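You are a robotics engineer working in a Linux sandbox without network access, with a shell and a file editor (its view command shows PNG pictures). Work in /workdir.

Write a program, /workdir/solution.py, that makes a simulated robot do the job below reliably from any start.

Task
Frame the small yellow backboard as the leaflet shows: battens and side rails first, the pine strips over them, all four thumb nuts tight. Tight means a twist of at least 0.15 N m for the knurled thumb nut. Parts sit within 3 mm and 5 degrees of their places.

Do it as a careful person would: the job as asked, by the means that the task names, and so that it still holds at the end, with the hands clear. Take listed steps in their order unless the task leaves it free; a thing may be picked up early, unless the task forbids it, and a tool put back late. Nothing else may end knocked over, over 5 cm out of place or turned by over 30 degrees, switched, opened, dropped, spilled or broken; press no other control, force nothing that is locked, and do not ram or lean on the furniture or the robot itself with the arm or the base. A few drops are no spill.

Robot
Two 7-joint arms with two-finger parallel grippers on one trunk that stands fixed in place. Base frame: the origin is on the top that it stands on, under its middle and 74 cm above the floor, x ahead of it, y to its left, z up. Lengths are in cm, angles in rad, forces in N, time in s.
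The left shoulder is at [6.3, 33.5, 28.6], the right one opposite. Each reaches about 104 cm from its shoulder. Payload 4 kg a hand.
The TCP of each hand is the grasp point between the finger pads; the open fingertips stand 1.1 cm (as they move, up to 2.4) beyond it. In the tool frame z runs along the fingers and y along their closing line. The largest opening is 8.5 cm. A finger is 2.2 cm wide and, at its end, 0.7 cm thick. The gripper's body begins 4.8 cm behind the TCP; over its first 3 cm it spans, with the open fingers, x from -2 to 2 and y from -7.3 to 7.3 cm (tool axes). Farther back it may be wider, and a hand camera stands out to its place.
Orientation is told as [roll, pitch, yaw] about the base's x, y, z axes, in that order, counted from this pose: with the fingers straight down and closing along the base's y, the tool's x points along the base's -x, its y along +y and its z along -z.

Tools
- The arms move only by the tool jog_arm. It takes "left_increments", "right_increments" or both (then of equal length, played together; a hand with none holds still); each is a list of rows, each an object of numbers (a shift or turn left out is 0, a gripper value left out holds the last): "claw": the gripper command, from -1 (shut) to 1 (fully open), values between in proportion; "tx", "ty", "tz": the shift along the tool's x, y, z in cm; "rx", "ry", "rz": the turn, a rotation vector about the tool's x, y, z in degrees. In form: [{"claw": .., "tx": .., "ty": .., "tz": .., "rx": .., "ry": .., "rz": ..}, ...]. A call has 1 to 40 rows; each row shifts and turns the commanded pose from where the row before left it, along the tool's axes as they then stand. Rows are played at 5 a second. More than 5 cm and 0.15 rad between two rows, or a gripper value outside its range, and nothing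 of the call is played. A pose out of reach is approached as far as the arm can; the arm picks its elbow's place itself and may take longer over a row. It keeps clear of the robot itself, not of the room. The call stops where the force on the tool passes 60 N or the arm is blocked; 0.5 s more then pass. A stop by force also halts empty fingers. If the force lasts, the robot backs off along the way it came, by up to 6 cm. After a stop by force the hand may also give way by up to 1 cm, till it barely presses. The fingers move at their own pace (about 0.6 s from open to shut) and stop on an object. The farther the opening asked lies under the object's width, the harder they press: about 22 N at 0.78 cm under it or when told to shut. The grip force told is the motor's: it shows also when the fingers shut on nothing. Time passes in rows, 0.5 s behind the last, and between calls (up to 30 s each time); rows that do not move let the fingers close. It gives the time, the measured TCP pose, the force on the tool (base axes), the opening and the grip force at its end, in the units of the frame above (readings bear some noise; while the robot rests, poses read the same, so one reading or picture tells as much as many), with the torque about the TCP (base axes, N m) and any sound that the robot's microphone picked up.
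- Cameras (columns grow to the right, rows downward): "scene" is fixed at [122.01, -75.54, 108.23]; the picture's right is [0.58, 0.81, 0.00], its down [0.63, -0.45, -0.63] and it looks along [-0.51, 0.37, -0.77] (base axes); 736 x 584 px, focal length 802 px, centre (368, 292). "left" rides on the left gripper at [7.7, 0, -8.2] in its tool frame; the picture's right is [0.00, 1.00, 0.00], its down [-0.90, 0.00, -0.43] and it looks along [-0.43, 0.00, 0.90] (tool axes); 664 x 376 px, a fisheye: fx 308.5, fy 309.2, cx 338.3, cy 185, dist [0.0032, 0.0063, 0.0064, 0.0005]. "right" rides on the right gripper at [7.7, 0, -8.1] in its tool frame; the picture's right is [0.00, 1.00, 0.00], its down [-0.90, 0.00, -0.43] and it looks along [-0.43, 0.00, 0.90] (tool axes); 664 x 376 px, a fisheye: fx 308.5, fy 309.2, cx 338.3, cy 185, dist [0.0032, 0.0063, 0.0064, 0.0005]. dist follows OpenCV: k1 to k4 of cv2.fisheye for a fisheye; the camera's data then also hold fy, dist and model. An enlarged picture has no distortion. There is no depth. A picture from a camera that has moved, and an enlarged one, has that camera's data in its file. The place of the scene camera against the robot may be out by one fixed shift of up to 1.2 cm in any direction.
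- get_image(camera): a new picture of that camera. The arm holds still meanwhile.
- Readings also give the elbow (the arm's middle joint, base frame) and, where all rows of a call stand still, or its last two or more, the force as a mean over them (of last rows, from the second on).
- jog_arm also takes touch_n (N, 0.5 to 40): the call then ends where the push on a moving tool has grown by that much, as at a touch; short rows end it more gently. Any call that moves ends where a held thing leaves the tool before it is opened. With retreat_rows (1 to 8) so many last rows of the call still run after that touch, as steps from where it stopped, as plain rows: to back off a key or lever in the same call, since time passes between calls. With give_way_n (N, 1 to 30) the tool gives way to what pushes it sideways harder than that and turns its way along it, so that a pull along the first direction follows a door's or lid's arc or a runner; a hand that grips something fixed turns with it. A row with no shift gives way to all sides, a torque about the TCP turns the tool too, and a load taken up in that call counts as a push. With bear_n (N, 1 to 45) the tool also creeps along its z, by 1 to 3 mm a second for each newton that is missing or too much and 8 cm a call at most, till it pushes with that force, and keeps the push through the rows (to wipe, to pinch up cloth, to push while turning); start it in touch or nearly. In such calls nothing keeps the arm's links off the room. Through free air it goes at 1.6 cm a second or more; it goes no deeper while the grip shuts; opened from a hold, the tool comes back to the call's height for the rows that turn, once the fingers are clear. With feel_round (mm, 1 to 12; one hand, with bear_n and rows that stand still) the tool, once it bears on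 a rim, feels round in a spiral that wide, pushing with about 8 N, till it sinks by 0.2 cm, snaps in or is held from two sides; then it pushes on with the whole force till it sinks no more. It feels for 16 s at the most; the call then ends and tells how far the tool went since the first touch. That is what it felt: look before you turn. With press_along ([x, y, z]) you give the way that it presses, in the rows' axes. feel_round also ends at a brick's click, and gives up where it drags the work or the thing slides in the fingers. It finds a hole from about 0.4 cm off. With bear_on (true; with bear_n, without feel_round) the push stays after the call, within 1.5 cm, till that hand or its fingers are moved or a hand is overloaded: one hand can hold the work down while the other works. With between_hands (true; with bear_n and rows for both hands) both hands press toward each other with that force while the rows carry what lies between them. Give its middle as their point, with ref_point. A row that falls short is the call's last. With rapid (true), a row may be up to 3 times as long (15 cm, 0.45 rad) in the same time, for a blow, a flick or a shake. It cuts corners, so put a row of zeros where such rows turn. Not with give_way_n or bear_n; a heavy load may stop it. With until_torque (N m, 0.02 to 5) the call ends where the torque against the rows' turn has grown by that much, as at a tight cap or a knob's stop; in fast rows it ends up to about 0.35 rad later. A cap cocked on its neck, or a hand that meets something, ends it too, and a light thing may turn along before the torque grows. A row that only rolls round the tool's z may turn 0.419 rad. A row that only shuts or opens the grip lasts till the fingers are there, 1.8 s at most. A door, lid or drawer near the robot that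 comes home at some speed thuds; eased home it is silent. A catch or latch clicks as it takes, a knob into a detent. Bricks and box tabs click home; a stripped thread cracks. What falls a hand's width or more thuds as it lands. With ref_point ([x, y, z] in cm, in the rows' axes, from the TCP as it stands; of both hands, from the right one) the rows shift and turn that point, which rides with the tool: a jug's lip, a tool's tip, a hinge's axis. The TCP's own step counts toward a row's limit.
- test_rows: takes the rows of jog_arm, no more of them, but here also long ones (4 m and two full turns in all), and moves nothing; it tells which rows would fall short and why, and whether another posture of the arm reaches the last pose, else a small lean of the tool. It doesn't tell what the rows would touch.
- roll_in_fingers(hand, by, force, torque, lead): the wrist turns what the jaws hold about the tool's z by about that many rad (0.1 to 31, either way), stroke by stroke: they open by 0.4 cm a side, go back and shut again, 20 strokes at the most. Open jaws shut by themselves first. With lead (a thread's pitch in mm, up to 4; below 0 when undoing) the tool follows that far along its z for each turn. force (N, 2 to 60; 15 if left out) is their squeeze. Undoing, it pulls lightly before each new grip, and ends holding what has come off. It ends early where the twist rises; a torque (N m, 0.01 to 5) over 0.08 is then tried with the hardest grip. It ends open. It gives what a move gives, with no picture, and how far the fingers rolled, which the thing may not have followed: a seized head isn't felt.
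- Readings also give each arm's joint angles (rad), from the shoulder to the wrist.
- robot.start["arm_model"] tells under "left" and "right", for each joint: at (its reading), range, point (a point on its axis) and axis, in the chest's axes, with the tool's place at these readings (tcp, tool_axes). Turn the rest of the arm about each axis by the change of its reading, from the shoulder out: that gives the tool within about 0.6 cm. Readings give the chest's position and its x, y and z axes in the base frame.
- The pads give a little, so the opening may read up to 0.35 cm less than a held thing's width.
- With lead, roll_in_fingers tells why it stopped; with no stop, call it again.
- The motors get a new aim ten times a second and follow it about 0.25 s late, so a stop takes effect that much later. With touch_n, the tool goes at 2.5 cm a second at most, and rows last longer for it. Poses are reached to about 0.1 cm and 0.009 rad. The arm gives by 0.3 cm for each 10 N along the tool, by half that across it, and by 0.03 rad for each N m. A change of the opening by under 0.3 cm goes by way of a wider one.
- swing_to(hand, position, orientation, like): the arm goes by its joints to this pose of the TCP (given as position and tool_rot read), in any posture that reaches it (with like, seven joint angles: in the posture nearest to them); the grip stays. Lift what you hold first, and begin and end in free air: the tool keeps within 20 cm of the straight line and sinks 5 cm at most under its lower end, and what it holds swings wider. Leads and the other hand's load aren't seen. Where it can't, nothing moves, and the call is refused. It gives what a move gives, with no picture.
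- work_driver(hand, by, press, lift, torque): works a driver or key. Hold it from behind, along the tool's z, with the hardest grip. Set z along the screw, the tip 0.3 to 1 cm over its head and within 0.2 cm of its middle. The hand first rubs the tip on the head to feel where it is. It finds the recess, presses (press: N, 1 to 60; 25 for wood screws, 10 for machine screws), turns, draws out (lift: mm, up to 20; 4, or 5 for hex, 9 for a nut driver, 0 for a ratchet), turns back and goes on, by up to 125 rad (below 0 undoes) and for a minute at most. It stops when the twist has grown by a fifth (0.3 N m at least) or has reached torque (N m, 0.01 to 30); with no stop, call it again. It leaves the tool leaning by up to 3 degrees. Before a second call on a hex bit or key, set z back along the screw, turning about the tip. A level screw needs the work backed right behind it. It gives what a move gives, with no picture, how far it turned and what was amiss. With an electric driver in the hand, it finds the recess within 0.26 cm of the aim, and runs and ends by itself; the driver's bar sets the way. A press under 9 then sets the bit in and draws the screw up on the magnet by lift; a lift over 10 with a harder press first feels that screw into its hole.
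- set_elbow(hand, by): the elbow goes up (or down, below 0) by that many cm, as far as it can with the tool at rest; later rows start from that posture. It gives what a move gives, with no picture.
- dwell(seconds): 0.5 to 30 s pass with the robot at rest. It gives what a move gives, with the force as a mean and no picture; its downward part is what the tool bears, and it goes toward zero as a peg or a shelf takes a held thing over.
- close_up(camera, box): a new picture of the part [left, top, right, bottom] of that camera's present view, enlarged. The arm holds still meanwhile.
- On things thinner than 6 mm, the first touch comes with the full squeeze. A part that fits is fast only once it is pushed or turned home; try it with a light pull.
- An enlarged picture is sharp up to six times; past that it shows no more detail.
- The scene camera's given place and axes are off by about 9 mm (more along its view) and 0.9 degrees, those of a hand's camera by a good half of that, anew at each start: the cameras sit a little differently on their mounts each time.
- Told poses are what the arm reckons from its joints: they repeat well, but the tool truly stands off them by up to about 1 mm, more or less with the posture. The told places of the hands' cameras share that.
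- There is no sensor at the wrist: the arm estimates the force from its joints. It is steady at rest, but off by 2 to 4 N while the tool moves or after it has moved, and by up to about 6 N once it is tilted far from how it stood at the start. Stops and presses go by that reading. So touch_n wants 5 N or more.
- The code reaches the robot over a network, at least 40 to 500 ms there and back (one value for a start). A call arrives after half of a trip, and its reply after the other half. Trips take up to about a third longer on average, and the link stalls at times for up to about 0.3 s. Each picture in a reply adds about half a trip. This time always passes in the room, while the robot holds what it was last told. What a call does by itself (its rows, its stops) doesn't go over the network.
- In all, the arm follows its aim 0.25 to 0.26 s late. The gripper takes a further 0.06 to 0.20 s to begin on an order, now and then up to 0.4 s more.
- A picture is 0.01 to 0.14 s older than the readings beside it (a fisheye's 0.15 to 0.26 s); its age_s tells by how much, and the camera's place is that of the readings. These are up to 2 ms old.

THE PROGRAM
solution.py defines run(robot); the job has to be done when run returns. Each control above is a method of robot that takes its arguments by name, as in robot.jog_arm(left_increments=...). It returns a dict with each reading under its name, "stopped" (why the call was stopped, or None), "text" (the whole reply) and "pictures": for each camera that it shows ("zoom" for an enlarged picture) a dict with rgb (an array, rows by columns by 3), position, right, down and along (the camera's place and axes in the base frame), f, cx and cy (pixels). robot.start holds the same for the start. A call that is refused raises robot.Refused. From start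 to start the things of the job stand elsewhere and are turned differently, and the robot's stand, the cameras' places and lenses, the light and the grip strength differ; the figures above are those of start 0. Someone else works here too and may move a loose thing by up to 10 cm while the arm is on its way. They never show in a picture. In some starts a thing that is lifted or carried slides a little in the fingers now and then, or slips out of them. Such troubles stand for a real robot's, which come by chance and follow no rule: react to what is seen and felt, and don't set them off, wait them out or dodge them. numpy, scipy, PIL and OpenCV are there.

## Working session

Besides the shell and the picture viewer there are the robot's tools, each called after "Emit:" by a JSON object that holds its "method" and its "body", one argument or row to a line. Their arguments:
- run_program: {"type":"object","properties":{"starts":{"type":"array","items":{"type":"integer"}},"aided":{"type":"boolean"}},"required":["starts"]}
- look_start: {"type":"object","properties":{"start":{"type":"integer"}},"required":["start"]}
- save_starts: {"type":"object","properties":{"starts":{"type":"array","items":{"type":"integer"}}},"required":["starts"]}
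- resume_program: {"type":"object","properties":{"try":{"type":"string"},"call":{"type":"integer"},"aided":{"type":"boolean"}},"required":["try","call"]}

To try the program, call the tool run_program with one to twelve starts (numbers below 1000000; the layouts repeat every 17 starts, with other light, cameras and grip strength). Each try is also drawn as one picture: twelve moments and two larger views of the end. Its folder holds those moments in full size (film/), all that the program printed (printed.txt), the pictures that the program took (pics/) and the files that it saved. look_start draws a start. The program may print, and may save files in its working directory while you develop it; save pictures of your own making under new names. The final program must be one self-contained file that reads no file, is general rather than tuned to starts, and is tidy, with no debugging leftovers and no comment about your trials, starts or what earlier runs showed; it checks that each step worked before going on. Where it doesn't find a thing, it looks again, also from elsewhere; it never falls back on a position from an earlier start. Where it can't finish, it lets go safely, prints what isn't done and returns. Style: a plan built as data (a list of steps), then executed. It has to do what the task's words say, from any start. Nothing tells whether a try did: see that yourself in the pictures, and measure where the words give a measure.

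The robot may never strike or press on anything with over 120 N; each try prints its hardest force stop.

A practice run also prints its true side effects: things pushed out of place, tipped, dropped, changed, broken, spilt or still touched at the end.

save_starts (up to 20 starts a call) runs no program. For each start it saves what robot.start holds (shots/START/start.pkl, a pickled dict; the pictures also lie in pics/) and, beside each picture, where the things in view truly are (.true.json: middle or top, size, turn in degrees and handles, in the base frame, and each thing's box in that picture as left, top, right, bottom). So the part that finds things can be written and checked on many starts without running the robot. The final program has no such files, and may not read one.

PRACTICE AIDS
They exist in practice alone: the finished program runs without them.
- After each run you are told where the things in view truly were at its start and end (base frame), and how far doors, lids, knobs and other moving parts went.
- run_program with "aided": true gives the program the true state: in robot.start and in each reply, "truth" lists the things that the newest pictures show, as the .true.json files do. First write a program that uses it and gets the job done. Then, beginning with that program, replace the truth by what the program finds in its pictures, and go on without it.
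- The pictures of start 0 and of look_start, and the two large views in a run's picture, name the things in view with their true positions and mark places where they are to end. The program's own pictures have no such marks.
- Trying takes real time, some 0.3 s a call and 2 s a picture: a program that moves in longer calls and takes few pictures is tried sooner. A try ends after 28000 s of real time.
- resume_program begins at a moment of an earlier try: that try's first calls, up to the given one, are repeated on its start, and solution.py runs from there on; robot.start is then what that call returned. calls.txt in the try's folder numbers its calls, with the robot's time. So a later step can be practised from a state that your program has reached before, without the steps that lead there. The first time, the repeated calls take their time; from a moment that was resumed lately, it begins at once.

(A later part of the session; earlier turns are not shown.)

```bash
cd /workdir; ls; wc -l src/*.py; cat src/a_head.py src/b_shapes.py
```

```text
dev
out.txt
pics
runs
shots
solution.py
src
start0
  102 src/a_head.py
  180 src/b_shapes.py
  160 src/c_vision.py
  287 src/d_find.py
  200 src/e_arm.py
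  290 src/f_plan.py
  680 src/g_job.py
 1899 total
"""Frames the yellow backboard: battens, side rails, pine strips, then the four thumb nuts.

The right hand does the work and its camera does the looking.  Every thing is found by fitting
the edges of its shape to pictures.  Lengths are in cm, angles in degrees unless said otherwise,
and a pose is a 4 x 4 matrix in the base frame.
"""
import contextlib
import copy
import functools
import itertools
from collections import namedtuple

import cv2
import numpy as np
from scipy.spatial.transform import Rotation

cv2.setNumThreads(1)

# ---------------------------------------------------------------- the kit and the plan

Kind = namedtuple('Kind', 'size dowel_holes stud_holes')
KINDS = {
    'batten': Kind((28.0, 2.4, 1.8), 6.0, 12.8),
    'side rail': Kind((15.1, 2.4, 1.8), 4.0, None),
    'short strip': Kind((20.0, 2.4, 1.2), 4.0, 8.8),
    'long strip': Kind((23.1, 2.4, 1.2), 6.0, None),
    'nut': Kind((2.52, 2.52, 1.2), None, None),
}
BACKBOARD_SIZE = (28.0, 20.0, 0.9)
WORK_BOARD_SIZE = (80.0, 32.0, 0.9)
DOWEL_TOP, STUD_TOP = 2.9, 4.15     # over the backboard's face

# The steps in the leaflet's order.  Each names what is done to a part, and the middle and the turn
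# of the part's place in the frame of the backboard's face.
Step = namedtuple('Step', 'action kind x y z turn')
CORNERS = [(x, y) for y in (8.8, -8.8) for x in (-12.8, 12.8)]
PLAN = (
    [Step('fit', 'batten', 0.0, y, 0.9, 0) for y in (8.8, -8.8)]
    + [Step('fit', 'side rail', x, 0.0, 0.9, 90) for x in (-12.8, 12.8)]
    + [Step('fit', 'short strip', x, 0.0, 2.4, 90) for x in (-12.8, 12.8)]
    + [Step('fit', 'long strip', 0.0, y, 2.4, 0) for y in (8.8, -8.8)]
    + [Step('fit', 'nut', x, y, 3.6, 0) for x, y in CORNERS]
    + [Step('tighten', 'nut', x, y, 3.6, 0) for x, y in CORNERS]
)


# ---------------------------------------------------------------- poses

def frame(rotation=None, place=(0, 0, 0)):
    pose = np.eye(4)
    if rotation is not None:
        pose[:3, :3] = rotation
    pose[:3, 3] = place
    return pose


def shift(x=0.0, y=0.0, z=0.0):
    return frame(place=(x, y, z))


def turn(axis, degrees):
    pose = np.eye(4)
    a, b = {'x': (1, 2), 'y': (2, 0), 'z': (0, 1)}[axis]
    cos, sin = np.cos(np.radians(degrees)), np.sin(np.radians(degrees))
    pose[a, a], pose[a, b], pose[b, a], pose[b, b] = cos, -sin, sin, cos
    return pose


def invert(pose):
    return np.linalg.inv(pose)


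def apply(pose, points):
    return np.asarray(points) @ pose[:3, :3].T + pose[:3, 3]


def from_twist(twist):
    """The pose of a shift and a rotation vector (rad)."""
    return frame(cv2.Rodrigues(np.array(twist[3:], float))[0], twist[:3])


def to_twist(pose):
    return np.r_[pose[:3, 3], Rotation.from_matrix(pose[:3, :3]).as_rotvec()]


def heading(pose):
    return np.degrees(np.arctan2(pose[1, 0], pose[0, 0]))


def tilt(pose):
    """The angle between the pose's z axis and the vertical, whichever end is up."""
    return np.degrees(np.arccos(min(1.0, abs(pose[2, 2]))))


def nearest_twin(pose, other):
    """The pose, or the same turned half round its z axis, whichever is nearer to the other."""
    return pose if pose[:3, 0] @ other[:3, 0] >= 0 else pose @ turn('z', 180)


def norm(vector):
    return float(np.linalg.norm(vector))


# ---------------------------------------------------------------- shapes

SIDE, END, HOLE, ROUND = range(4)
SIGNS = np.array(list(itertools.product((-1, 1), repeat=3)))


class Shape:
    """A rigid thing: its edges, its upright rods, and the boxes that it fills.

    An edge row holds a point, its tangent, the normals of the two faces and the edge's sort.
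    """

    def __init__(self):
        self.edges = np.zeros((0, 13))
        self.rods = []
        self.boxes = []
        self.core = np.zeros((1, 3))

    def add_edges(self, points, tangent, first, second, sort):
        columns = [np.broadcast_to(c, points.shape) for c in (points, tangent, first, second)]
        self.edges = np.vstack([self.edges, np.column_stack(columns + [np.full(len(points), sort)])])

    def add_box(self, size, z=0.0):
        half, axes = np.array(size) / 2, np.eye(3)
        self.boxes.append((shift(z=z), half))
        for along, a, b in ((0, 1, 2), (1, 0, 2), (2, 0, 1)):
            count = int(np.clip(size[along] / 0.6, (7, 7, 4)[along], 40))
            spread = (np.arange(count) + 0.5) / count * 2 - 1
            for sign_a, sign_b in itertools.product((-1, 1), repeat=2):
                first, second = sign_a * axes[a], sign_b * axes[b]
                points = (spread[:, None] * axes[along] + first + second) * half + (0, 0, z)
                self.add_edges(points, axes[along], first, second, END if along else SIDE)

    def add_circle(self, centre, radius, face, sort, count=12):
        angle = np.arange(count) * 2 * np.pi / count
        out = np.c_[np.cos(angle), np.sin(angle), 0 * angle]
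        face = np.array([0, 0, face])
        self.add_edges(centre + radius * out, np.cross((0, 0, 1), out), face,
                       face if sort == HOLE else out, sort)

    def add_peg(self, x, y, radius, top, tip_radius):
        self.rods.append((x, y, radius, 0.1, top - 0.2, ROUND))
        self.add_circle(np.array([x, y, top]), tip_radius, 1, ROUND, 8)
        self.boxes.append((shift(x, y, top / 2), np.array([0.75 * radius, 0.75 * radius, top / 2])))

    def joined(self, other, pose):
        """This shape with another one fixed to it at a pose that is not tilted."""
        whole = Shape()
        moved = other.edges.copy()
        moved[:, :12] = (moved[:, :12].reshape(-1, 3) @ pose[:3, :3].T).reshape(-1, 12)
        moved[:, :3] += pose[:3, 3]
        x, y, z = pose[:3, 3]
        whole.edges = np.vstack([self.edges, moved])
        whole.rods = self.rods + [(x, y, r, z + low, z + high, ROUND) for _, _, r, low, high, _ in other.rods]
        whole.boxes = self.boxes + other.boxes_at(pose)
        return whole

    def without(self, sort):
        shape = copy.copy(self)
        shape.edges = self.edges[self.edges[:, 12] != sort]
        return shape

    def boxes_at(self, pose):
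        return [(pose @ place, half) for place, half in self.boxes]

    def outline(self, eye):
        """Points, tangents and sorts of the edges that face an eye given in the shape's frame."""
        sight = eye - self.edges[:, :3]
        sight /= np.linalg.norm(sight, axis=1)[:, None]
        facing = np.maximum((sight * self.edges[:, 6:9]).sum(1), (sight * self.edges[:, 9:12]).sum(1))
        rows = [self.edges[facing > np.where(self.edges[:, 12] == HOLE, 0.3, 0.02)][:, [0, 1, 2, 3, 4, 5, 12]]]
        for x, y, radius, low, high, sort in self.rods:
            away = eye[:2] - (x, y)
            if norm(away) > 2 * radius:
                angles = np.arctan2(away[1], away[0]) + np.array([-1, 1]) * np.arccos(radius / norm(away))
                rows.append([(x + radius * np.cos(a), y + radius * np.sin(a), z, 0, 0, 1, sort)
                             for a in angles for z in np.linspace(low, high, 3 + int(1.5 * (high - low)))])
        rows = np.vstack(rows)
        return rows[:, :3], rows[:, 3:6], rows[:, 6].astype(int)


def bar_shape(kind):
    shape = Shape()
    shape.add_box(kind.size)
    shape.core = np.linspace(-0.45, 0.45, 15)[:, None] * (kind.size[0], 0, 0)
    for x, radius in ((kind.dowel_holes, 0.46), (kind.stud_holes, 0.375)):
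        for sign, face in itertools.product((-1, 1), repeat=2) if x else ():
            shape.add_circle(np.array([sign * x, 0, face * kind.size[2] / 2]), radius, face, HOLE, 16)
    return shape


def nut_shape(radius=1.265, collar=0.66, step=-0.26, hole=0.31):
    """A knurled disc on a collar; the collar's edges show only where its wall does."""
    shape = Shape()
    for r, low, high, sort in ((radius, step, 0.6, ROUND), (collar, -0.6, step, END)):
        half = np.array([0.92 * r, 0.39 * r, (high - low) / 2])
        shape.boxes += [(shift(z=(low + high) / 2) @ turn('z', angle), half) for angle in (0, 45, 90, 135)]
        shape.rods.append((0, 0, r, low + 0.12, high - 0.12, sort))
        for z, face in ((low, -1), (high, 1)):
            shape.add_circle(np.array([0, 0, z]), r, face * (sort == ROUND), sort, int(30 * r))
    for face in (-1, 1):
        shape.add_circle(np.array([0, 0, 0.6 * face]), hole, face, HOLE, 16)
    return shape


def board_shape(size, pegs=False):
    """A board whose frame lies in the middle of its upper face."""
    shape = Shape()
    shape.add_box(size, -size[2] / 2)
    if pegs:
        for a, b in itertools.product((-1, 1), repeat=2):
            shape.add_peg(6.0 * a, 8.8 * b, 0.4, DOWEL_TOP, 0.29)
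            shape.add_peg(12.8 * a, 4.0 * b, 0.4, DOWEL_TOP, 0.29)
            shape.add_peg(12.8 * a, 8.8 * b, 0.3, STUD_TOP, 0.2)
    return shape


SHAPES = {name: nut_shape() if name == 'nut' else bar_shape(kind) for name, kind in KINDS.items()}
BACKBOARD = board_shape(BACKBOARD_SIZE, pegs=True)
WORK_BOARD = board_shape(WORK_BOARD_SIZE)


class Thing:
    """A shape at a pose, with how well the pictures bear it out."""

    def __init__(self, kind, shape, pose, score=0.0):
        self.kind, self.shape, self.pose, self.score = kind, shape, pose, score

    @property
    def place(self):
        return self.pose[:3, 3]

    def boxes(self):
        return self.shape.boxes_at(self.pose)


class Boxes:
    """Boxes, each a pose and half sizes, packed for quick tests of many points."""

    def __init__(self, boxes):
        self.into = invert(np.reshape([pose for pose, _ in boxes], (-1, 4, 4)))[:, :3].astype(np.float32)
        self.halves = np.array([half for _, half in boxes], np.float32).reshape(-1, 3, 1)

    def local(self, points):
        """The points in each box's axes, by box, axis and point."""
        points = np.vstack([np.transpose(points), np.ones(len(points))]).astype(np.float32)
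        return (self.into.reshape(-1, 4) @ points).reshape(-1, 3, points.shape[1])

    def clearance(self, points):
        """The least gap between the points and the boxes, below 0 if a point lies inside."""
        return float((np.abs(self.local(points)) - self.halves).max(axis=1).min(initial=np.inf))

    def hide(self, eye, points):
        """Which of the points are hidden from the eye."""
        start = self.local([eye])
        ray = self.local(points) - start + 1e-6
        near, far = (0.04 - self.halves - start) / ray, (self.halves - 0.04 - start) / ray
        enter, leave = np.minimum(near, far).max(axis=1), np.maximum(near, far).min(axis=1)
        return ((enter < leave) & (enter < 1) & (leave > 0)).any(axis=0)


def finger_reach(opening):
    """How far the fingertips stand beyond the TCP."""
    return float(np.interp(opening, (2.4, 3.3, 5.0, 7.0, 8.5), (2.4, 2.33, 2.08, 1.6, 1.08)))


def gripper_boxes(opening):
    """The fingers, the gripper's body, the wrist and the camera, in the tool frame."""
    tip, inner = finger_reach(opening), opening / 2
    boxes = []
    for side in (-1, 1):
        for low, high, thick in ((0, 1.2, 0.8), (1.2, 2.6, 1.3), (2.6, 4.2, 2.0), (4.2, 7.2, 3.4)):
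            boxes.append((shift(0, side * (inner + thick / 2), tip - (low + high) / 2),
                          np.array([1.1 if low < 4 else 1.9, thick / 2, (high - low) / 2])))
    boxes.append((shift(z=-6.3), np.array([2.0, 6.3 + opening / 8.5, 1.5])))
    boxes.append((shift(z=-20.0), np.array([4.2, 4.6, 12.2])))
    boxes.append((shift(7.9, 0, -10.6), np.array([2.2, 2.6, 2.4])))
    return boxes
```

```bash
cd /workdir; sed -n 1,420p src/g_job.py
```

```text
# ---------------------------------------------------------------- the job

# Where the camera stands to look the table over: place, yaw, lean, roll.
SURVEY = [((52, -28, 38), 90, 0, 0), ((41, -20, 43), 180, -9, 0), ((29, -8, 40), 270, 0, -11), ((52, -7, 36), 270, 0, 0),
          ((58, -21, 43), 180, 10, 0), ((85, -19, 43), 190, 22, 0), ((80, -30, 40), 130, 25, 0)]
HOME, HOME_JOINTS = [52, -26, 30], [0.15, 0.45, 0, 1.4, 0, 1.3, -1.7]
MIDDLE = (55, -20)  # where there is room to turn a held bar
ATTEMPTS = 10
GUARD = 9.0         # the push (N) that ends a move which should touch nothing
TIGHT = 0.28        # the twist (N m) that the nuts get
PITCH = 1.0         # of their thread (mm)
STUD = Shape()
STUD.rods.append((0, 0, 0.3, -0.95, -0.15, ROUND))
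STUD.add_circle(np.zeros(3), 0.2, 1, ROUND, 16)


def viewpoint(place, yaw, lean=0, roll=0):
    return drawn_in(tool_pose(place, yaw, lean, roll) @ frame(place=-CAMERA))


def slot(step):
    """A part's place in the backboard's frame."""
    return shift(step.x, step.y, step.z) @ turn('z', step.turn)


def engagement(step):
    """How far over its place a part first meets its pegs."""
    kind = KINDS[step.kind]
    return (STUD_TOP if kind.stud_holes or step.kind == 'nut' else DOWEL_TOP) - step.z + kind.size[2] / 2


def handiest(poses, yaw=130):
    """The pose that leaves the last joint most room, with the camera away from the leaflet."""
    return min(poses, key=lambda pose: abs(posture(pose)[0, 3] - yaw))


def upright(place):
    """The tool straight down at a place, turned so that the wrist has a whole stroke before it."""
    return handiest([tool_pose(place, yaw) for yaw in range(0, 360, 5)], 160)


class Job:
    def __init__(self, robot):
        self.hand = Hand(robot)
        self.board = self.work_board = None
        self.loose, self.done = [], []
        self.part = self.held = self.width = None   # the part in the hand, its pose there, its width

    # ---- what stands where

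    def supports(self):
        return Boxes([TABLE] + (self.work_board.boxes() + self.board.boxes()[:1] if self.work_board else []))

    def obstacles(self, but=None, extra=()):
        """The pegs, the parts, the rest of the robot, and the slope where the leaflet stands."""
        if self.work_board is None:
            return Boxes([*ROBOT, LEFT_HAND])
        leaflet = (self.work_board.pose @ shift(y=WORK_BOARD_SIZE[1] / 2 + 3.5) @ turn('x', -18) @ shift(0, 6, 13),
                   np.array([30.0, 6.0, 15.0]))
        boxes = [box for part in self.loose if part is not but for box in part.boxes()[:4]]
        return Boxes([*boxes, *self.board.boxes()[1:], *ROBOT, LEFT_HAND, leaflet, *extra])

    def occluders(self, but=None):
        things = [thing for thing in self.loose + [self.board] if thing is not but and thing.score > 0]
        return [box for thing in things for box in thing.boxes()] + ROBOT

    def missing(self):
        kinds = [step.kind for step in PLAN if step.action == 'fit' and step not in self.done]
        for part in self.loose + ([self.part] if self.hand.holding else []):
            if part.score > 0 and part.kind in kinds:
                kinds.remove(part.kind)
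        return kinds

    def rest(self, part, views):
        """Moves the part along the line of sight till it touches the surface that it is nearest to."""
        lowest = apply(part.pose, part_points(part))[:, 2].min()
        if not self.lay_level(part, views) and lowest < FACE + 0.45:
            floor = min((0, WORK_BOARD_SIZE[2], FACE), key=lambda height: abs(height - lowest))
            sight = part.place - np.mean([view.pose[:3, 3] for view in views], axis=0)
            part.pose = frame(place=sight * (floor - lowest) / sight[2]) @ part.pose

    def lay_level(self, part, views):
        """Lays the part's pose level on what is under it; returns whether the views agree with that."""
        _, width, height = KINDS[part.kind].size
        if tilt(part.pose) < 35:
            roll = 180 * (part.kind == 'nut' and part.pose[2, 2] < 0)
        elif tilt(part.pose) > 70 and part.kind != 'nut':
            roll, height = 90, width
        else:
            return False
        lying = apply(part.pose, part.shape.core)
        floor = 0.0
        for board, size in ((self.work_board, WORK_BOARD_SIZE), (self.board, BACKBOARD_SIZE)):
            beyond = (abs(apply(invert(board.pose), lying)[:, :2]) - np.array(size[:2]) / 2).max(axis=1)
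            if beyond[len(beyond) // 2] < 0:
                floor = board.place[2]
            elif beyond.min() < 1.0:
                return False
        eye = views[-1].pose[:3, 3]
        place = eye + (part.place - eye) * (floor + height / 2 - eye[2]) / (part.place[2] - eye[2])
        level = Thing(part.kind, part.shape, frame(place=place) @ turn('z', heading(part.pose)) @ turn('x', roll))
        freedom = np.array([3, 0.04, 3, 0.002, 0.3, 0.002]) if roll == 90 else LEVEL * (1, 1, 2, 1, 1, 1)
        if fit(level, views, FINE, freedom, self.occluders(part)) > part.score - 0.05:
            part.pose, part.score = level.pose, level.score
        return part.pose is level.pose

    def search(self, views, heights=(2.3,)):
        """Seeks the missing parts in the views; each one found replaces a doubted one."""
        known = [part for part in self.loose if part.score > 0]
        known += [Thing('nut', SHAPES['nut'], self.board.pose @ slot(step) @ shift(z=0.9))
                  for step in self.done if step.kind == 'nut']
        found = find_parts(views, self.missing(), known, self.board, heights)
        for part in found:
            doubted = [old for old in self.loose if old.score == 0 and old.kind == part.kind]
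            if doubted:
                self.loose.remove(min(doubted, key=lambda old: norm(old.place - part.place)))
            self.loose.append(part)
            self.rest(part, views)
        return found

    def recheck(self, parts, views):
        """Measures the parts anew, and doubts those that are no longer where they were."""
        for part in parts:
            others, freedom = self.occluders(part), LOOSE * (1, 1, 1, 0.4, 0.4, 1)
            steady, *tries = (Thing(part.kind, part.shape, part.pose @ turn('x', roll))
                              for roll in ((0, 0, 180) if part.kind == 'nut' else (0, 0)))
            fit(steady, views, COARSE[2:], STEADY, others)
            fit(steady, views, FINE[2:], freedom, others)
            for free in tries:
                fit(free, views, COARSE, freedom, others)
            fresh = max(steady, *tries, key=lambda thing: thing.score + 0.03 * (thing is steady))
            if fresh.score > LIKELY:
                part.pose, part.score = fresh.pose, fresh.score
                self.rest(part, views)
            else:
                part.score = 0

    def survey(self, attempt=0):
        """Looks the whole table over, at each attempt from other places, and finds everything anew."""
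        aside = (0, 0, 0) if attempt == 0 else (attempt % 3 * 1.5, 2 * (-1) ** attempt, -2)
        twist = 12 * (-1) ** attempt * (attempt > 0)
        views = []
        for place, yaw, lean, roll in SURVEY:
            self.travel(viewpoint(np.add(place, aside), yaw + twist, lean, roll), WIDE_OPEN)
            views.append(self.hand.look(WIDE))
        if self.board is None:
            self.calibrate(views)
        elif not self.refit_board(views):
            self.find_board(views)
        others = self.board.boxes() + ROBOT
        if self.work_board is None or fit(self.work_board, views, COARSE, LEVEL, others) < FOUND:
            self.work_board = find_work_board(views, others) or self.work_board
        if self.work_board is None:
            raise Setback('the work board was not found')
        self.loose = []
        self.search(views, (2.3, 3.5, 4.8, 6.0, 7.2))
        if not self.done:
            fit_mount([self.board] + [part for part in self.loose if tilt(part.pose) < 0.5], views, self.hand.mount)

    def calibrate(self, views):
        """Finds the backboard, and from several sightings of it, how the camera really sits."""
        sightings = {}
        for error in (0, -1, 1, -2, 2):
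            for view in views:
                board = view not in sightings and find_backboard(view, BACKBOARD, [FACE + error])
                if board and board.score > 0.68:
                    sightings[view] = board
            if len(sightings) >= 3:
                break
        if len(sightings) < 2:
            raise Setback('the backboard was not found')
        self.board = agree(list(sightings.items()), self.hand.mount)
        rate(self.board, views)

    def refit_board(self, views):
        board = Thing('backboard', self.board.shape, self.board.pose)
        if fit(board, views, COARSE, LEVEL * (1, 1, 3, 1, 1, 1), self.occluders(self.board)) > FOUND:
            self.board = board
        return self.board is board

    def find_board(self, views):
        boards = [find_backboard(view, self.board.shape, FACE + np.array([0, 1.8, 3.0])) for view in views]
        boards = [board for board in boards if board]
        if not boards:
            raise Setback('the backboard was not found')
        best = max(boards, key=lambda board: board.score)
        level = shift(*best.place[:2], FACE) @ turn('z', heading(best.pose))
        self.board.pose = nearest_twin(level, self.board.pose)
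        self.refit_board(views)

    def overlook(self):
        """Measures the backboard from above, and seeks it if it has been moved."""
        yaw = np.clip(heading(self.hand.pose @ DOWN) % 360, 80, 280)
        place = self.board.place + (0, 0, 33) + 9 * tool_pose((0, 0, 0), yaw)[:3, 0]
        self.travel(viewpoint(place, yaw), None if self.hand.holding else WIDE_OPEN)
        view = self.hand.look(WIDE)
        if self.hand.holding:
            view.gripper += self.part.shape.boxes_at(self.hand.pose @ self.held)
        if not self.refit_board([view]):
            self.find_board([view])
        return view

    def sight(self, step):
        """The step's part if it is on its pegs, and how far its highest end stands over its place."""
        nut = step.kind == 'nut'
        view = self.overlook() if step.action == 'fit' else None
        place = self.board.pose @ slot(step)
        if nut:
            self.travel(upright(place[:3, 3]) @ shift(-1.5, 0, -6.5), WIDE_OPEN)
            view = self.hand.look(CLOSE)
        stances = [(0, 0), (0.6, 0)] if nut else [(0, 0), (-1.2, 0), (0.8, -3), (0.8, 3), (engagement(step), 0)]
        tries = [Thing(step.kind, SHAPES[step.kind], place @ shift(z=z) @ turn('y', pitch)) for z, pitch in stances]
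        for part in tries:
            if fit(part, [view], COARSE[1:], LOOSE * (1, 1, 1, 0.1, 0.2, 0.3), self.occluders()) > 0.85:
                break
        part = max(tries, key=lambda part: part.score)
        error = to_twist(invert(place) @ part.pose)
        if part.score < 0.6 or norm(error[:2]) > 0.7 or error[2] < -0.5 or norm(error[3:]) > 0.2:
            return None, None
        return part, error[2] + abs(error[4]) * KINDS[step.kind].size[0] / 2

    # ---- moving about

    def route(self, goal, opening):
        """Poses that lead to the goal clear of everything, no higher over things than it takes."""
        start = self.hand.pose
        points = gripper_points(round(max(self.hand.opening, opening or 0), 1))[::2]
        if self.hand.holding:
            points = np.vstack([points, apply(self.held, part_points(self.part))])
        around = self.supports(), self.obstacles()

        def room(pose):
            return min(boxes.clearance(apply(pose, points)) for boxes in around)

        def is_clear(first, last):
            return all(room(pose) > need for pose in stages(first, last))

        poses = plan_low_way(start, goal, room) if self.hand.holding and self.part.kind == 'nut' else None
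        if poses:
            return poses
        need = min(1.0, room(start) - 0.1, room(goal) - 0.1)
        for rise, round_about in sorted(itertools.product((0, 1.5, 3, 4.5, 6, 8, 11, 15, 20), (0, 5)), key=sum):
            height = min(start[2, 3], goal[2, 3]) + rise
            poses = [drawn_in(shift(z=height - pose[2, 3]) @ pose) if height > pose[2, 3] + 0.01 else pose
                     for pose in (start, goal)]
            if round_about:
                poses[1:1] = [frame(pose[:3, :3], (*MIDDLE, pose[2, 3])) for pose in poses]
            if in_reach(poses[1:-1]).all() and all(map(is_clear, poses, poses[1:])):
                return [pose for pose in poses if pose is not start and pose is not goal] + [goal]
        raise Setback('there is no clear way for the hand')

    def travel(self, goal, opening=None):
        hand = self.hand
        hand.lift_elbow()
        hand.move(*self.route(goal, opening), opening=opening)
        if 0.6 < norm(hand.pose[:3, 3] - goal[:3, 3]) < 4.0:
            hand.move(goal)
        if norm(hand.pose[:3, 3] - goal[:3, 3]) > 2.0:
            raise Setback('the arm fell short')

    def swing_home(self):
        self.hand.call('swing_to', hand='right', position=HOME, orientation=[0, 0, np.pi / 2], like=HOME_JOINTS)

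    def go_home(self):
        """Brings the empty hand high over the work, with the arm in its usual posture."""
        hand = self.hand
        with contextlib.suppress(Setback):
            self.travel(tool_pose(HOME, 90), WIDE_OPEN)
        if hand.pose[2, 3] < HOME[2] - 2:
            hand.rise(HOME[2] - hand.pose[2, 3], step=3)
        self.swing_home()

    def get_ready(self):
        """Parks the left hand high up beside the leaflet and brings the right one over the work."""
        hand = self.hand
        hand.call('jog_arm', **{
            side + '_increments': [{'tz': float(hand.pose_of(side)[2, 3] - height) / 8}] * 8
            for side, height in (('left', 40), ('right', 38))})
        left = hand.pose_of('left')
        way = left[:3, :3].T @ (LEFT_PARK - left[:3, 3])
        count = int(norm(way) / 4) + 1
        hand.call('jog_arm', left_increments=[dict(zip(('tx', 'ty', 'tz'), map(float, way / count)))] * count)
        self.swing_home()

    def free_hand(self):
        """Lays down what the hand holds, where it is if no better place is to be had, and draws the hand up."""
        hand = self.hand
        if hand.holding:
            with contextlib.suppress(Setback):
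                return self.set_down()
        if hand.holding:
            self.let_down(shift(z=-apply(hand.pose @ self.held, part_points(self.part))[:, 2].min()) @ hand.pose)
        elif hand.pose[2, 3] < 12:
            hand.let_go(max(hand.opening, 3.4))
            hand.move(approach(hand.pose, 5), step=1.5)

    # ---- taking a part

    def grasps(self, part):
        return plan_grasps(part, self.supports(), self.obstacles(part), self.hand.pose)

    def grasp_for(self, part):
        for grasp in itertools.islice(self.grasps(part), 25):
            if self.hand.can_follow(lookout(grasp.pose), approach(grasp.pose, 3), grasp.pose):
                return grasp
        return None

    def choose(self, step):
        """The part of the step's kind that is handiest to take; a nut on a stud is not pulled at."""
        place = apply(self.board.pose, (step.x, step.y, step.z))
        parts = [part for part in self.loose if part.kind == step.kind and part.score > 0
                 and not (part.kind == 'nut' and norm(part.place - place) < 1.0)]
        if not parts:
            raise Setback(f'no {step.kind} is in sight')
        return min(parts, key=lambda part: next((grasp.cost for grasp in self.grasps(part)), 99)
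                   + norm(part.place - place) / 30)

    def look_closely(self, part, pose):
        """Measures the part from over a tool pose; returns it, or the one found in its stead, if any."""
        self.travel(lookout(pose), WIDE_OPEN)
        views = [self.hand.look(TALL)]
        if part.kind == 'nut' and tilt(part.pose) > 8:
            twists = (-70, 70) if posture(pose)[0, 3] > 180 else (70, -70)
            others = [shift(z=4) @ swing(part.place, twist) @ lookout(pose) for twist in twists]
            for other in [other for other in others if in_reach(other)[0]][:1]:
                self.travel(other)
                views.append(self.hand.look(TALL))
        near = [other for other in self.loose if other is part
                or other.score > 0 and Boxes(other.boxes()).clearance([part.place]) < 5
                and views[0].shows(apply(other.pose, other.shape.core)).mean() > 0.7]
        self.recheck(near, views)
        return next((other for other in [part] + self.search(views) if other.kind == part.kind and other.score), None)

    def look_around(self, part):
        """Seeks a part that is not where it was thought to be, from the nearest of the high viewpoints."""
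        self.travel(viewpoint(*min(SURVEY, key=lambda entry: norm((entry[0] - part.place)[:2]))), WIDE_OPEN)
        for other in self.search([self.hand.look(WIDE)]):
            if other.kind == part.kind:
                return other
        raise Setback(f'the {part.kind} is no longer where it was')

    def shove_for(self, part, grasp):
        """A shove that makes the part easier to take, if it needs one and there is one."""
        cost, shove = grasp.cost if grasp else np.inf, None
        if cost > AWKWARD and part.kind != 'nut' and norm(part.place - SHOULDER) > 82:
            shove = plan_hook(part, cost, self.supports(), self.obstacles(part), self.hand.pose)
        if cost > HOPELESS and not shove:
            edges = [board.boxes()[0] for board in (self.work_board, self.board)
                     if board.place[2] > part.place[2] - 0.15]
            shove = plan_drag(part, self.work_board, self.supports(), self.obstacles(part, edges))
        return shove

    def shove(self, part, shove):
        """Draws the part along with the shut fingers, set on top of it or hooked behind it."""
        hand = self.hand
        self.travel(shift(z=2.5) @ shove.pose, 0.0)
        hand.move(shove.pose, step=0.4, touch_n=6.0)
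        rows = rows_through([frame(place=share * shove.way) @ hand.pose
                             for share in np.linspace(0, 1, int(norm(shove.way) / 0.3) + 2)])
        if shove.on_top:
            hand.jog(rows, bear_n=6.0, press_along=(-hand.pose[2, :3]).tolist())
        else:
            hand.jog(rows, touch_n=GUARD)
        hand.rise(3.0)
        part.pose = shove.result

    def size_up(self, part):
        """Looks closely at the part, and first shoves it if need be; returns it and its grasp."""
        looked_from, shoves = None, 0
        for _ in range(14):
            grasp = self.grasp_for(part)
            shove = self.shove_for(part, grasp) if shoves < 3 else None
            if not (grasp or shove):
                break
            pose = (grasp or shove).pose
            if looked_from is None or norm(looked_from[:3, 3] - pose[:3, 3]) > 5:
                found = self.look_closely(part, pose)
                looked_from, part = (pose, found) if found else (None, self.look_around(part))
            elif shove and part.score > LIKELY:
                self.shove(part, shove)
                looked_from, shoves = None, shoves + 1
            elif grasp:
                return part, grasp
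            else:
                break
        raise Setback(f'there is no way to take the {part.kind}')

    def pick(self, part):
        """Takes the part, lifts it, and looks how it lies in the fingers."""
        hand = self.hand
        part, grasp = self.size_up(part)
        self.travel(approach(grasp.pose, 3.0), grasp.opening)
        hand.settle(approach(grasp.pose, 3.0), 0, 0.08 if part.kind == 'nut' else 0.15)
        if hand.move(grasp.pose, step=0.6, touch_n=GUARD) and hand.pose[2, 3] > grasp.pose[2, 3] + 0.4:
            raise Setback(f'the fingers met something on the way to the {part.kind}')
        self.held = invert(hand.pose) @ grasp.pose @ grasp.held
        hand.pinch(retreat(grasp.opening) > 0)
        if hand.opening < grasp.width - 0.6:
            raise Setback(f'the fingers missed the {part.kind}')
        self.loose.remove(part)
        self.part, self.width, hand.holding = part, grasp.width, True
        gripped_at, nut = hand.pose, part.kind == 'nut'
        hand.rise(1.5, step=0.3)
        if not nut:
            hand.rise(1.5 if is_handy(part, self.held) else 2.9, step=0.8)
        if self.measure_held(hand.look(CLOSE if nut else TALL)):
            askew = not nut and abs(self.held[1, 0]) > 0.11
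        else:
            askew = hand.opening > grasp.width + 0.13
        if askew:
            self.let_down(gripped_at)
            raise Setback(f'the {part.kind} sits askew in the fingers')

    def measure_held(self, view):
        """Finds the part in the fingers again, in case it has slid; returns it if it is seen."""
        kind, tool = self.part.kind, self.hand.pose
        if self.hand.opening < 0.6:
            self.hand.holding = False
            raise Setback(f'the {kind} slipped out of the fingers')
```

```bash
cd /workdir; sed -n 420,680p src/g_job.py
```

```text
            raise Setback(f'the {kind} slipped out of the fingers')
        if kind == 'nut':
            freedom = np.array([0.4, 0.4, 0.3, 0.1, 0.1, 0.01])
            starts = [move @ self.held for move in (np.eye(4), shift(-0.5), shift(0.5), shift(z=0.5))]
            starts += [frame(place=self.held[:3, 3]) @ turn('y', pitch) @ frame(self.held[:3, :3])
                       for pitch in (-20, 20, -45, 45)]
        else:
            freedom = np.array([0.6, 0.15, 0.4, 0.02, 0.08, 0.03])
            starts = [turn('y', pitch) @ self.held @ turn('z', yaw)
                      for yaw in (0, -3.5, 3.5, -7, 7) for pitch in (0, -10, 10)]
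            starts += [self.held @ turn('x', roll) for roll in (-12, 12)]
            starts += [self.held @ shift(slide) for slide in sorted(np.r_[-10:0, 1:11], key=abs)]
        tries = []
        for start in starts:
            part = Thing(kind, self.part.shape if kind == 'nut' else self.part.shape.without(END), tool @ start)
            if fit(part, [view], COARSE[1:] + FINE[-1:], freedom) > 0.8 and not tries:
                break
            tries.append(part)
        else:
            part = max(tries, key=lambda part: rate(Thing(kind, self.part.shape, part.pose), [view]) + part.score
                       - 0.03 * norm(part.place - tries[0].place))
        if part.score < 0.6:
            return None
        self.held = invert(tool) @ part.pose
        return part

    def set_down(self):
        """Lays the held part flat on a free spot of the work board."""
        hand, part = self.hand, self.part
        obstacles = self.obstacles(extra=self.board.boxes()[:1])
        landings = plan_landings(part, self.held, self.width, self.work_board, obstacles, hand.pose)
        pose = next((pose for pose in itertools.islice(landings, 0, 200, 10)
                     if hand.can_follow(shift(z=3) @ pose, pose)), None)
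        if pose is None:
            raise Setback(f'there is no room to lay the {part.kind} down')
        self.travel(shift(z=1.2 if part.kind == 'nut' else 2.5) @ pose)
        self.let_down(pose)

    def let_down(self, pose):
        """Lowers the held part to a pose of the tool, or till it touches, and lets go of it."""
        hand, part = self.hand, self.part
        hand.move(pose, step=0.5, touch_n=6.0)
        lying = hand.pose @ self.held
        hand.let_go(hand.opening + 1.4)
        hand.move(hand.pose @ shift(z=-3.0), shift(z=2) @ hand.pose @ shift(z=-3.0), step=1.0)
        flat = shift(*lying[:2, 3], WORK_BOARD_SIZE[2] + KINDS[part.kind].size[2] / 2) @ turn('z', heading(lying))
        part.pose = flat if tilt(lying) < 70 else lying
        self.loose.append(part)

    def take(self, step):
        """Ends with a part for the step in the hand, gripped fit to be put in its place."""
        self.pick(self.choose(step))
        for _ in range(4):
            if is_handy(self.part, self.held):
                return
            self.set_down()
            self.pick(self.part)
        raise Setback(f'the {step.kind} does not come to lie flat')

    # ---- putting a part in its place

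    def seats(self, step):
        """The tool's poses that hold the part in its place, one for each way round."""
        place = self.board.pose @ slot(step)
        held = self.held if self.held[2, 2] < 0 else self.held @ turn('x', 180)
        return [place @ turn('z', angle) @ invert(held) for angle in range(0, 360, 5 if step.kind == 'nut' else 180)]

    def line_up(self, step):
        """Looks at the held part and its pegs in one picture; returns the tool's pose for its place."""
        hand, nut = self.hand, step.kind == 'nut'
        rise = STUD_TOP + 1.0 - step.z + KINDS[step.kind].size[2] / 2
        for _ in range(3):
            inward = self.board.pose[:3, :3] @ np.array([-step.x, -step.y, 0]) / np.hypot(step.x, step.y)
            seat = handiest(self.seats(step), 160 if nut else 130)
            self.travel(frame(place=(0, 0, rise) + (-1.8 * seat[:3, 0] if nut else 3.6 * inward)) @ seat)
            view = hand.look(CLOSE if nut else TALL)
            part = self.measure_held(view)
            if part is None or not is_handy(part, self.held):
                raise Setback(f'the {step.kind} has shifted in the fingers')
            if nut:
                expected = self.board.pose @ shift(step.x, step.y, STUD_TOP)
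                thing = Thing('stud', STUD, expected)
                fit(thing, [view], FINE, np.array([0.3, 0.3, 0.03, 0.002, 0.002, 0.01]), part.boxes())
            else:
                expected = self.board.pose
                thing = Thing('backboard', self.board.shape, expected)
                fit(thing, [view], COARSE[2:], np.array([0.3, 0.3, 0.1, 0.002, 0.002, 0.004]),
                    part.boxes() + self.occluders(self.board))
            self.last=thing
            if thing.score > (0.2 if nut else 0.4) and norm(thing.place - expected[:3, 3]) < 0.4:
                seat = max(self.seats(step), key=lambda pose: pose[:3, 0] @ seat[:3, 0])
                return thing.pose @ invert(expected) @ seat
            self.overlook()
        raise Setback('the pegs are not seen where they should be')

    def hover(self, step, lever, tolerance):
        """Brings the held part just over its pegs; returns the tool's height for its place."""
        hand, seat = self.hand, self.line_up(step)
        above = shift(z=engagement(step) + 0.4) @ seat
        hand.move(shift(z=hand.pose[2, 3] - above[2, 3]) @ above, above, step=0.8)
        hand.settle(above, lever, tolerance)
        return seat[2, 3]

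    def press_home(self, step, floor):
        """Pushes the held bar down till the tool is at this height; returns whether it is on its pegs.

        A bar that goes between two others is shaken lengthwise while its ends pass their edges.
        """
        hand, kind = self.hand, KINDS[step.kind]
        along = (self.board.pose @ slot(step))[:3, 0]
        for _ in range(3):
            gap, sways, poses = hand.pose[2, 3] - floor, itertools.cycle((0.3, 0, -0.3, 0)), [hand.pose]
            height = gap
            while height > -0.2:
                between_edges = kind.stud_holes is None and abs(height - kind.size[2]) < 0.4
                height -= 0.07 if between_edges else 0.3
                poses.append(frame(place=between_edges * next(sways) * along + (0, 0, height - gap)) @ poses[0])
            hand.jog(rows_through(poses), touch_n=15.0)
            if hand.pose[2, 3] - floor > 0.3:
                hand.bear_down(18.0, 8, feel_round=3.0)
            if hand.pose[2, 3] - floor < 0.3:
                break
        return hand.pose[2, 3] - floor < engagement(step) - 0.45

    def release(self):
        self.hand.let_go(3.9)
        self.hand.rise(4.0)

    def slide_on(self, step):
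        """Pushes the held bar down over its pegs and lets go of it."""
        kind = KINDS[step.kind]
        for _ in range(3):
            floor = self.hover(step, kind.stud_holes or kind.dowel_holes, 0.06)
            with contextlib.suppress(Setback):
                if not self.press_home(step, floor):
                    self.hand.rise(1.2, step=0.5)
                    continue
            return self.release()
        raise Setback(f'the {step.kind} does not go over its pegs')

    def press_again(self, step, bar):
        """Grips a bar that hangs on its pegs and pushes it down."""
        hand = self.hand
        reach = TIP + 0.4 - KINDS[step.kind].size[2] / 2
        pose = handiest([tool_pose(bar.place + (0, 0, reach), heading(bar.pose) + half) for half in (0, 180)])
        self.travel(shift(z=4) @ pose, 4.4)
        hand.move(pose, step=0.6, touch_n=GUARD)
        hand.pinch(False)
        place = self.board.pose @ slot(step)
        amends = place @ invert(shift(*bar.place[:2], place[2, 3]) @ turn('z', heading(bar.pose)))
        ends = apply(bar.pose, bar.shape.core[[0, -1]])
        if abs(apply(amends, ends) - ends).max() > 0.25:
            hand.move(amends @ hand.pose, step=0.2)
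        self.press_home(step, hand.pose[2, 3] - bar.place[2] + place[2, 3])
        self.release()

    def run_down(self, step):
        """Turns the nut between the fingers down its stud till it is tight, and lets go of it."""
        hand = self.hand
        hand.holding = False
        for _ in range(6):
            tight = hand.call('roll_in_fingers', hand='right', by=31, force=15, torque=TIGHT, lead=PITCH)
            if hand.opening < 2.6:
                hand.let_go(3.6)
                hand.unwind()
                break
            hand.unwind()
            if tight:
                return self.release()
            hand.lift_elbow()
            hand.move(tool_pose((*hand.pose[:2, 3], self.board.place[2] + step.z + TIP - 0.1),
                                heading(hand.pose @ DOWN)), step=0.5)
        raise Setback('the nut does not get tight')

    def screw_on(self, step):
        """Sets the held nut on its stud and turns it down."""
        hand = self.hand
        for _ in range(3):
            floor = self.hover(step, 0, 0.04)
            hand.bear_down(5.0, 6)
            if hand.pose[2, 3] - floor > engagement(step) - 0.15:
                hand.bear_down(8.0, 5, feel_round=3.0)
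            if 0.3 < hand.pose[2, 3] - floor < engagement(step) - 0.15:
                return self.run_down(step)
            hand.rise(floor + engagement(step) + 1.0 - hand.pose[2, 3], step=0.5)
        raise Setback('the nut does not go onto its stud')

    def tighten(self, step, nut):
        """Grips a nut that is on its stud and turns it on."""
        pose = upright(nut.place + (0, 0, TIP - 0.3))
        self.travel(shift(z=2.5) @ pose, 4.2)
        self.hand.settle(shift(z=2.5) @ pose, 0, 0.1)
        self.hand.move(pose, step=0.6, touch_n=GUARD)
        self.run_down(step)

    # ---- the steps

    def carry_out(self, step, attempt):
        """One attempt at a step.  After a failed one, the part may be anywhere, in its place too."""
        nut, part = step.kind == 'nut', None
        if attempt:
            self.free_hand()
            self.go_home()
        if step.action == 'tighten':
            if attempt:
                self.overlook()
            part, _ = self.sight(step)
            if part is None:
                raise Setback('the nut is not on its stud')
            self.tighten(step, part)
        else:
            if attempt and self.work_board:
                part, _ = self.sight(step)
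            if part is None:
                if attempt or self.work_board is None:
                    self.survey(attempt)
                self.take(step)
                (self.screw_on if nut else self.slide_on)(step)
        for _ in range(3):
            part, gap = self.sight(step)
            if part is None:
                break
            if gap < (0.2 if nut else 0.65):
                return
            (self.tighten if nut else self.press_again)(step, part)
        raise Setback(f'the {step.kind} does not sit in its place')

    def see_to(self, step):
        """Tries a step till it has worked; returns whether it has."""
        for attempt in range(ATTEMPTS):
            try:
                self.carry_out(step, attempt)
            except Setback as setback:
                print(f'{step.action} {step.kind}: {setback}')
                continue
            if step.action == 'fit':
                self.board.shape = self.board.shape.joined(SHAPES[step.kind], slot(step))
            self.done.append(step)
            return True
        return False

    def withdraw(self):
        """Leaves the hand empty and clear of the work."""
        for _ in range(3):
            try:
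                self.free_hand()
                return self.go_home()
            except Setback as setback:
                print(f'withdrawing: {setback}')


def run(robot):
    job = Job(robot)
    try:
        job.get_ready()
        all(job.see_to(step) for step in PLAN)
    except Setback as setback:
        print(f'getting ready: {setback}')
    job.withdraw()
    left = [f'{step.action} {step.kind}' for step in PLAN if step not in job.done]
    print('Not done: ' + ', '.join(left) if left else 'The backboard is framed and all four nuts are tight.')
```

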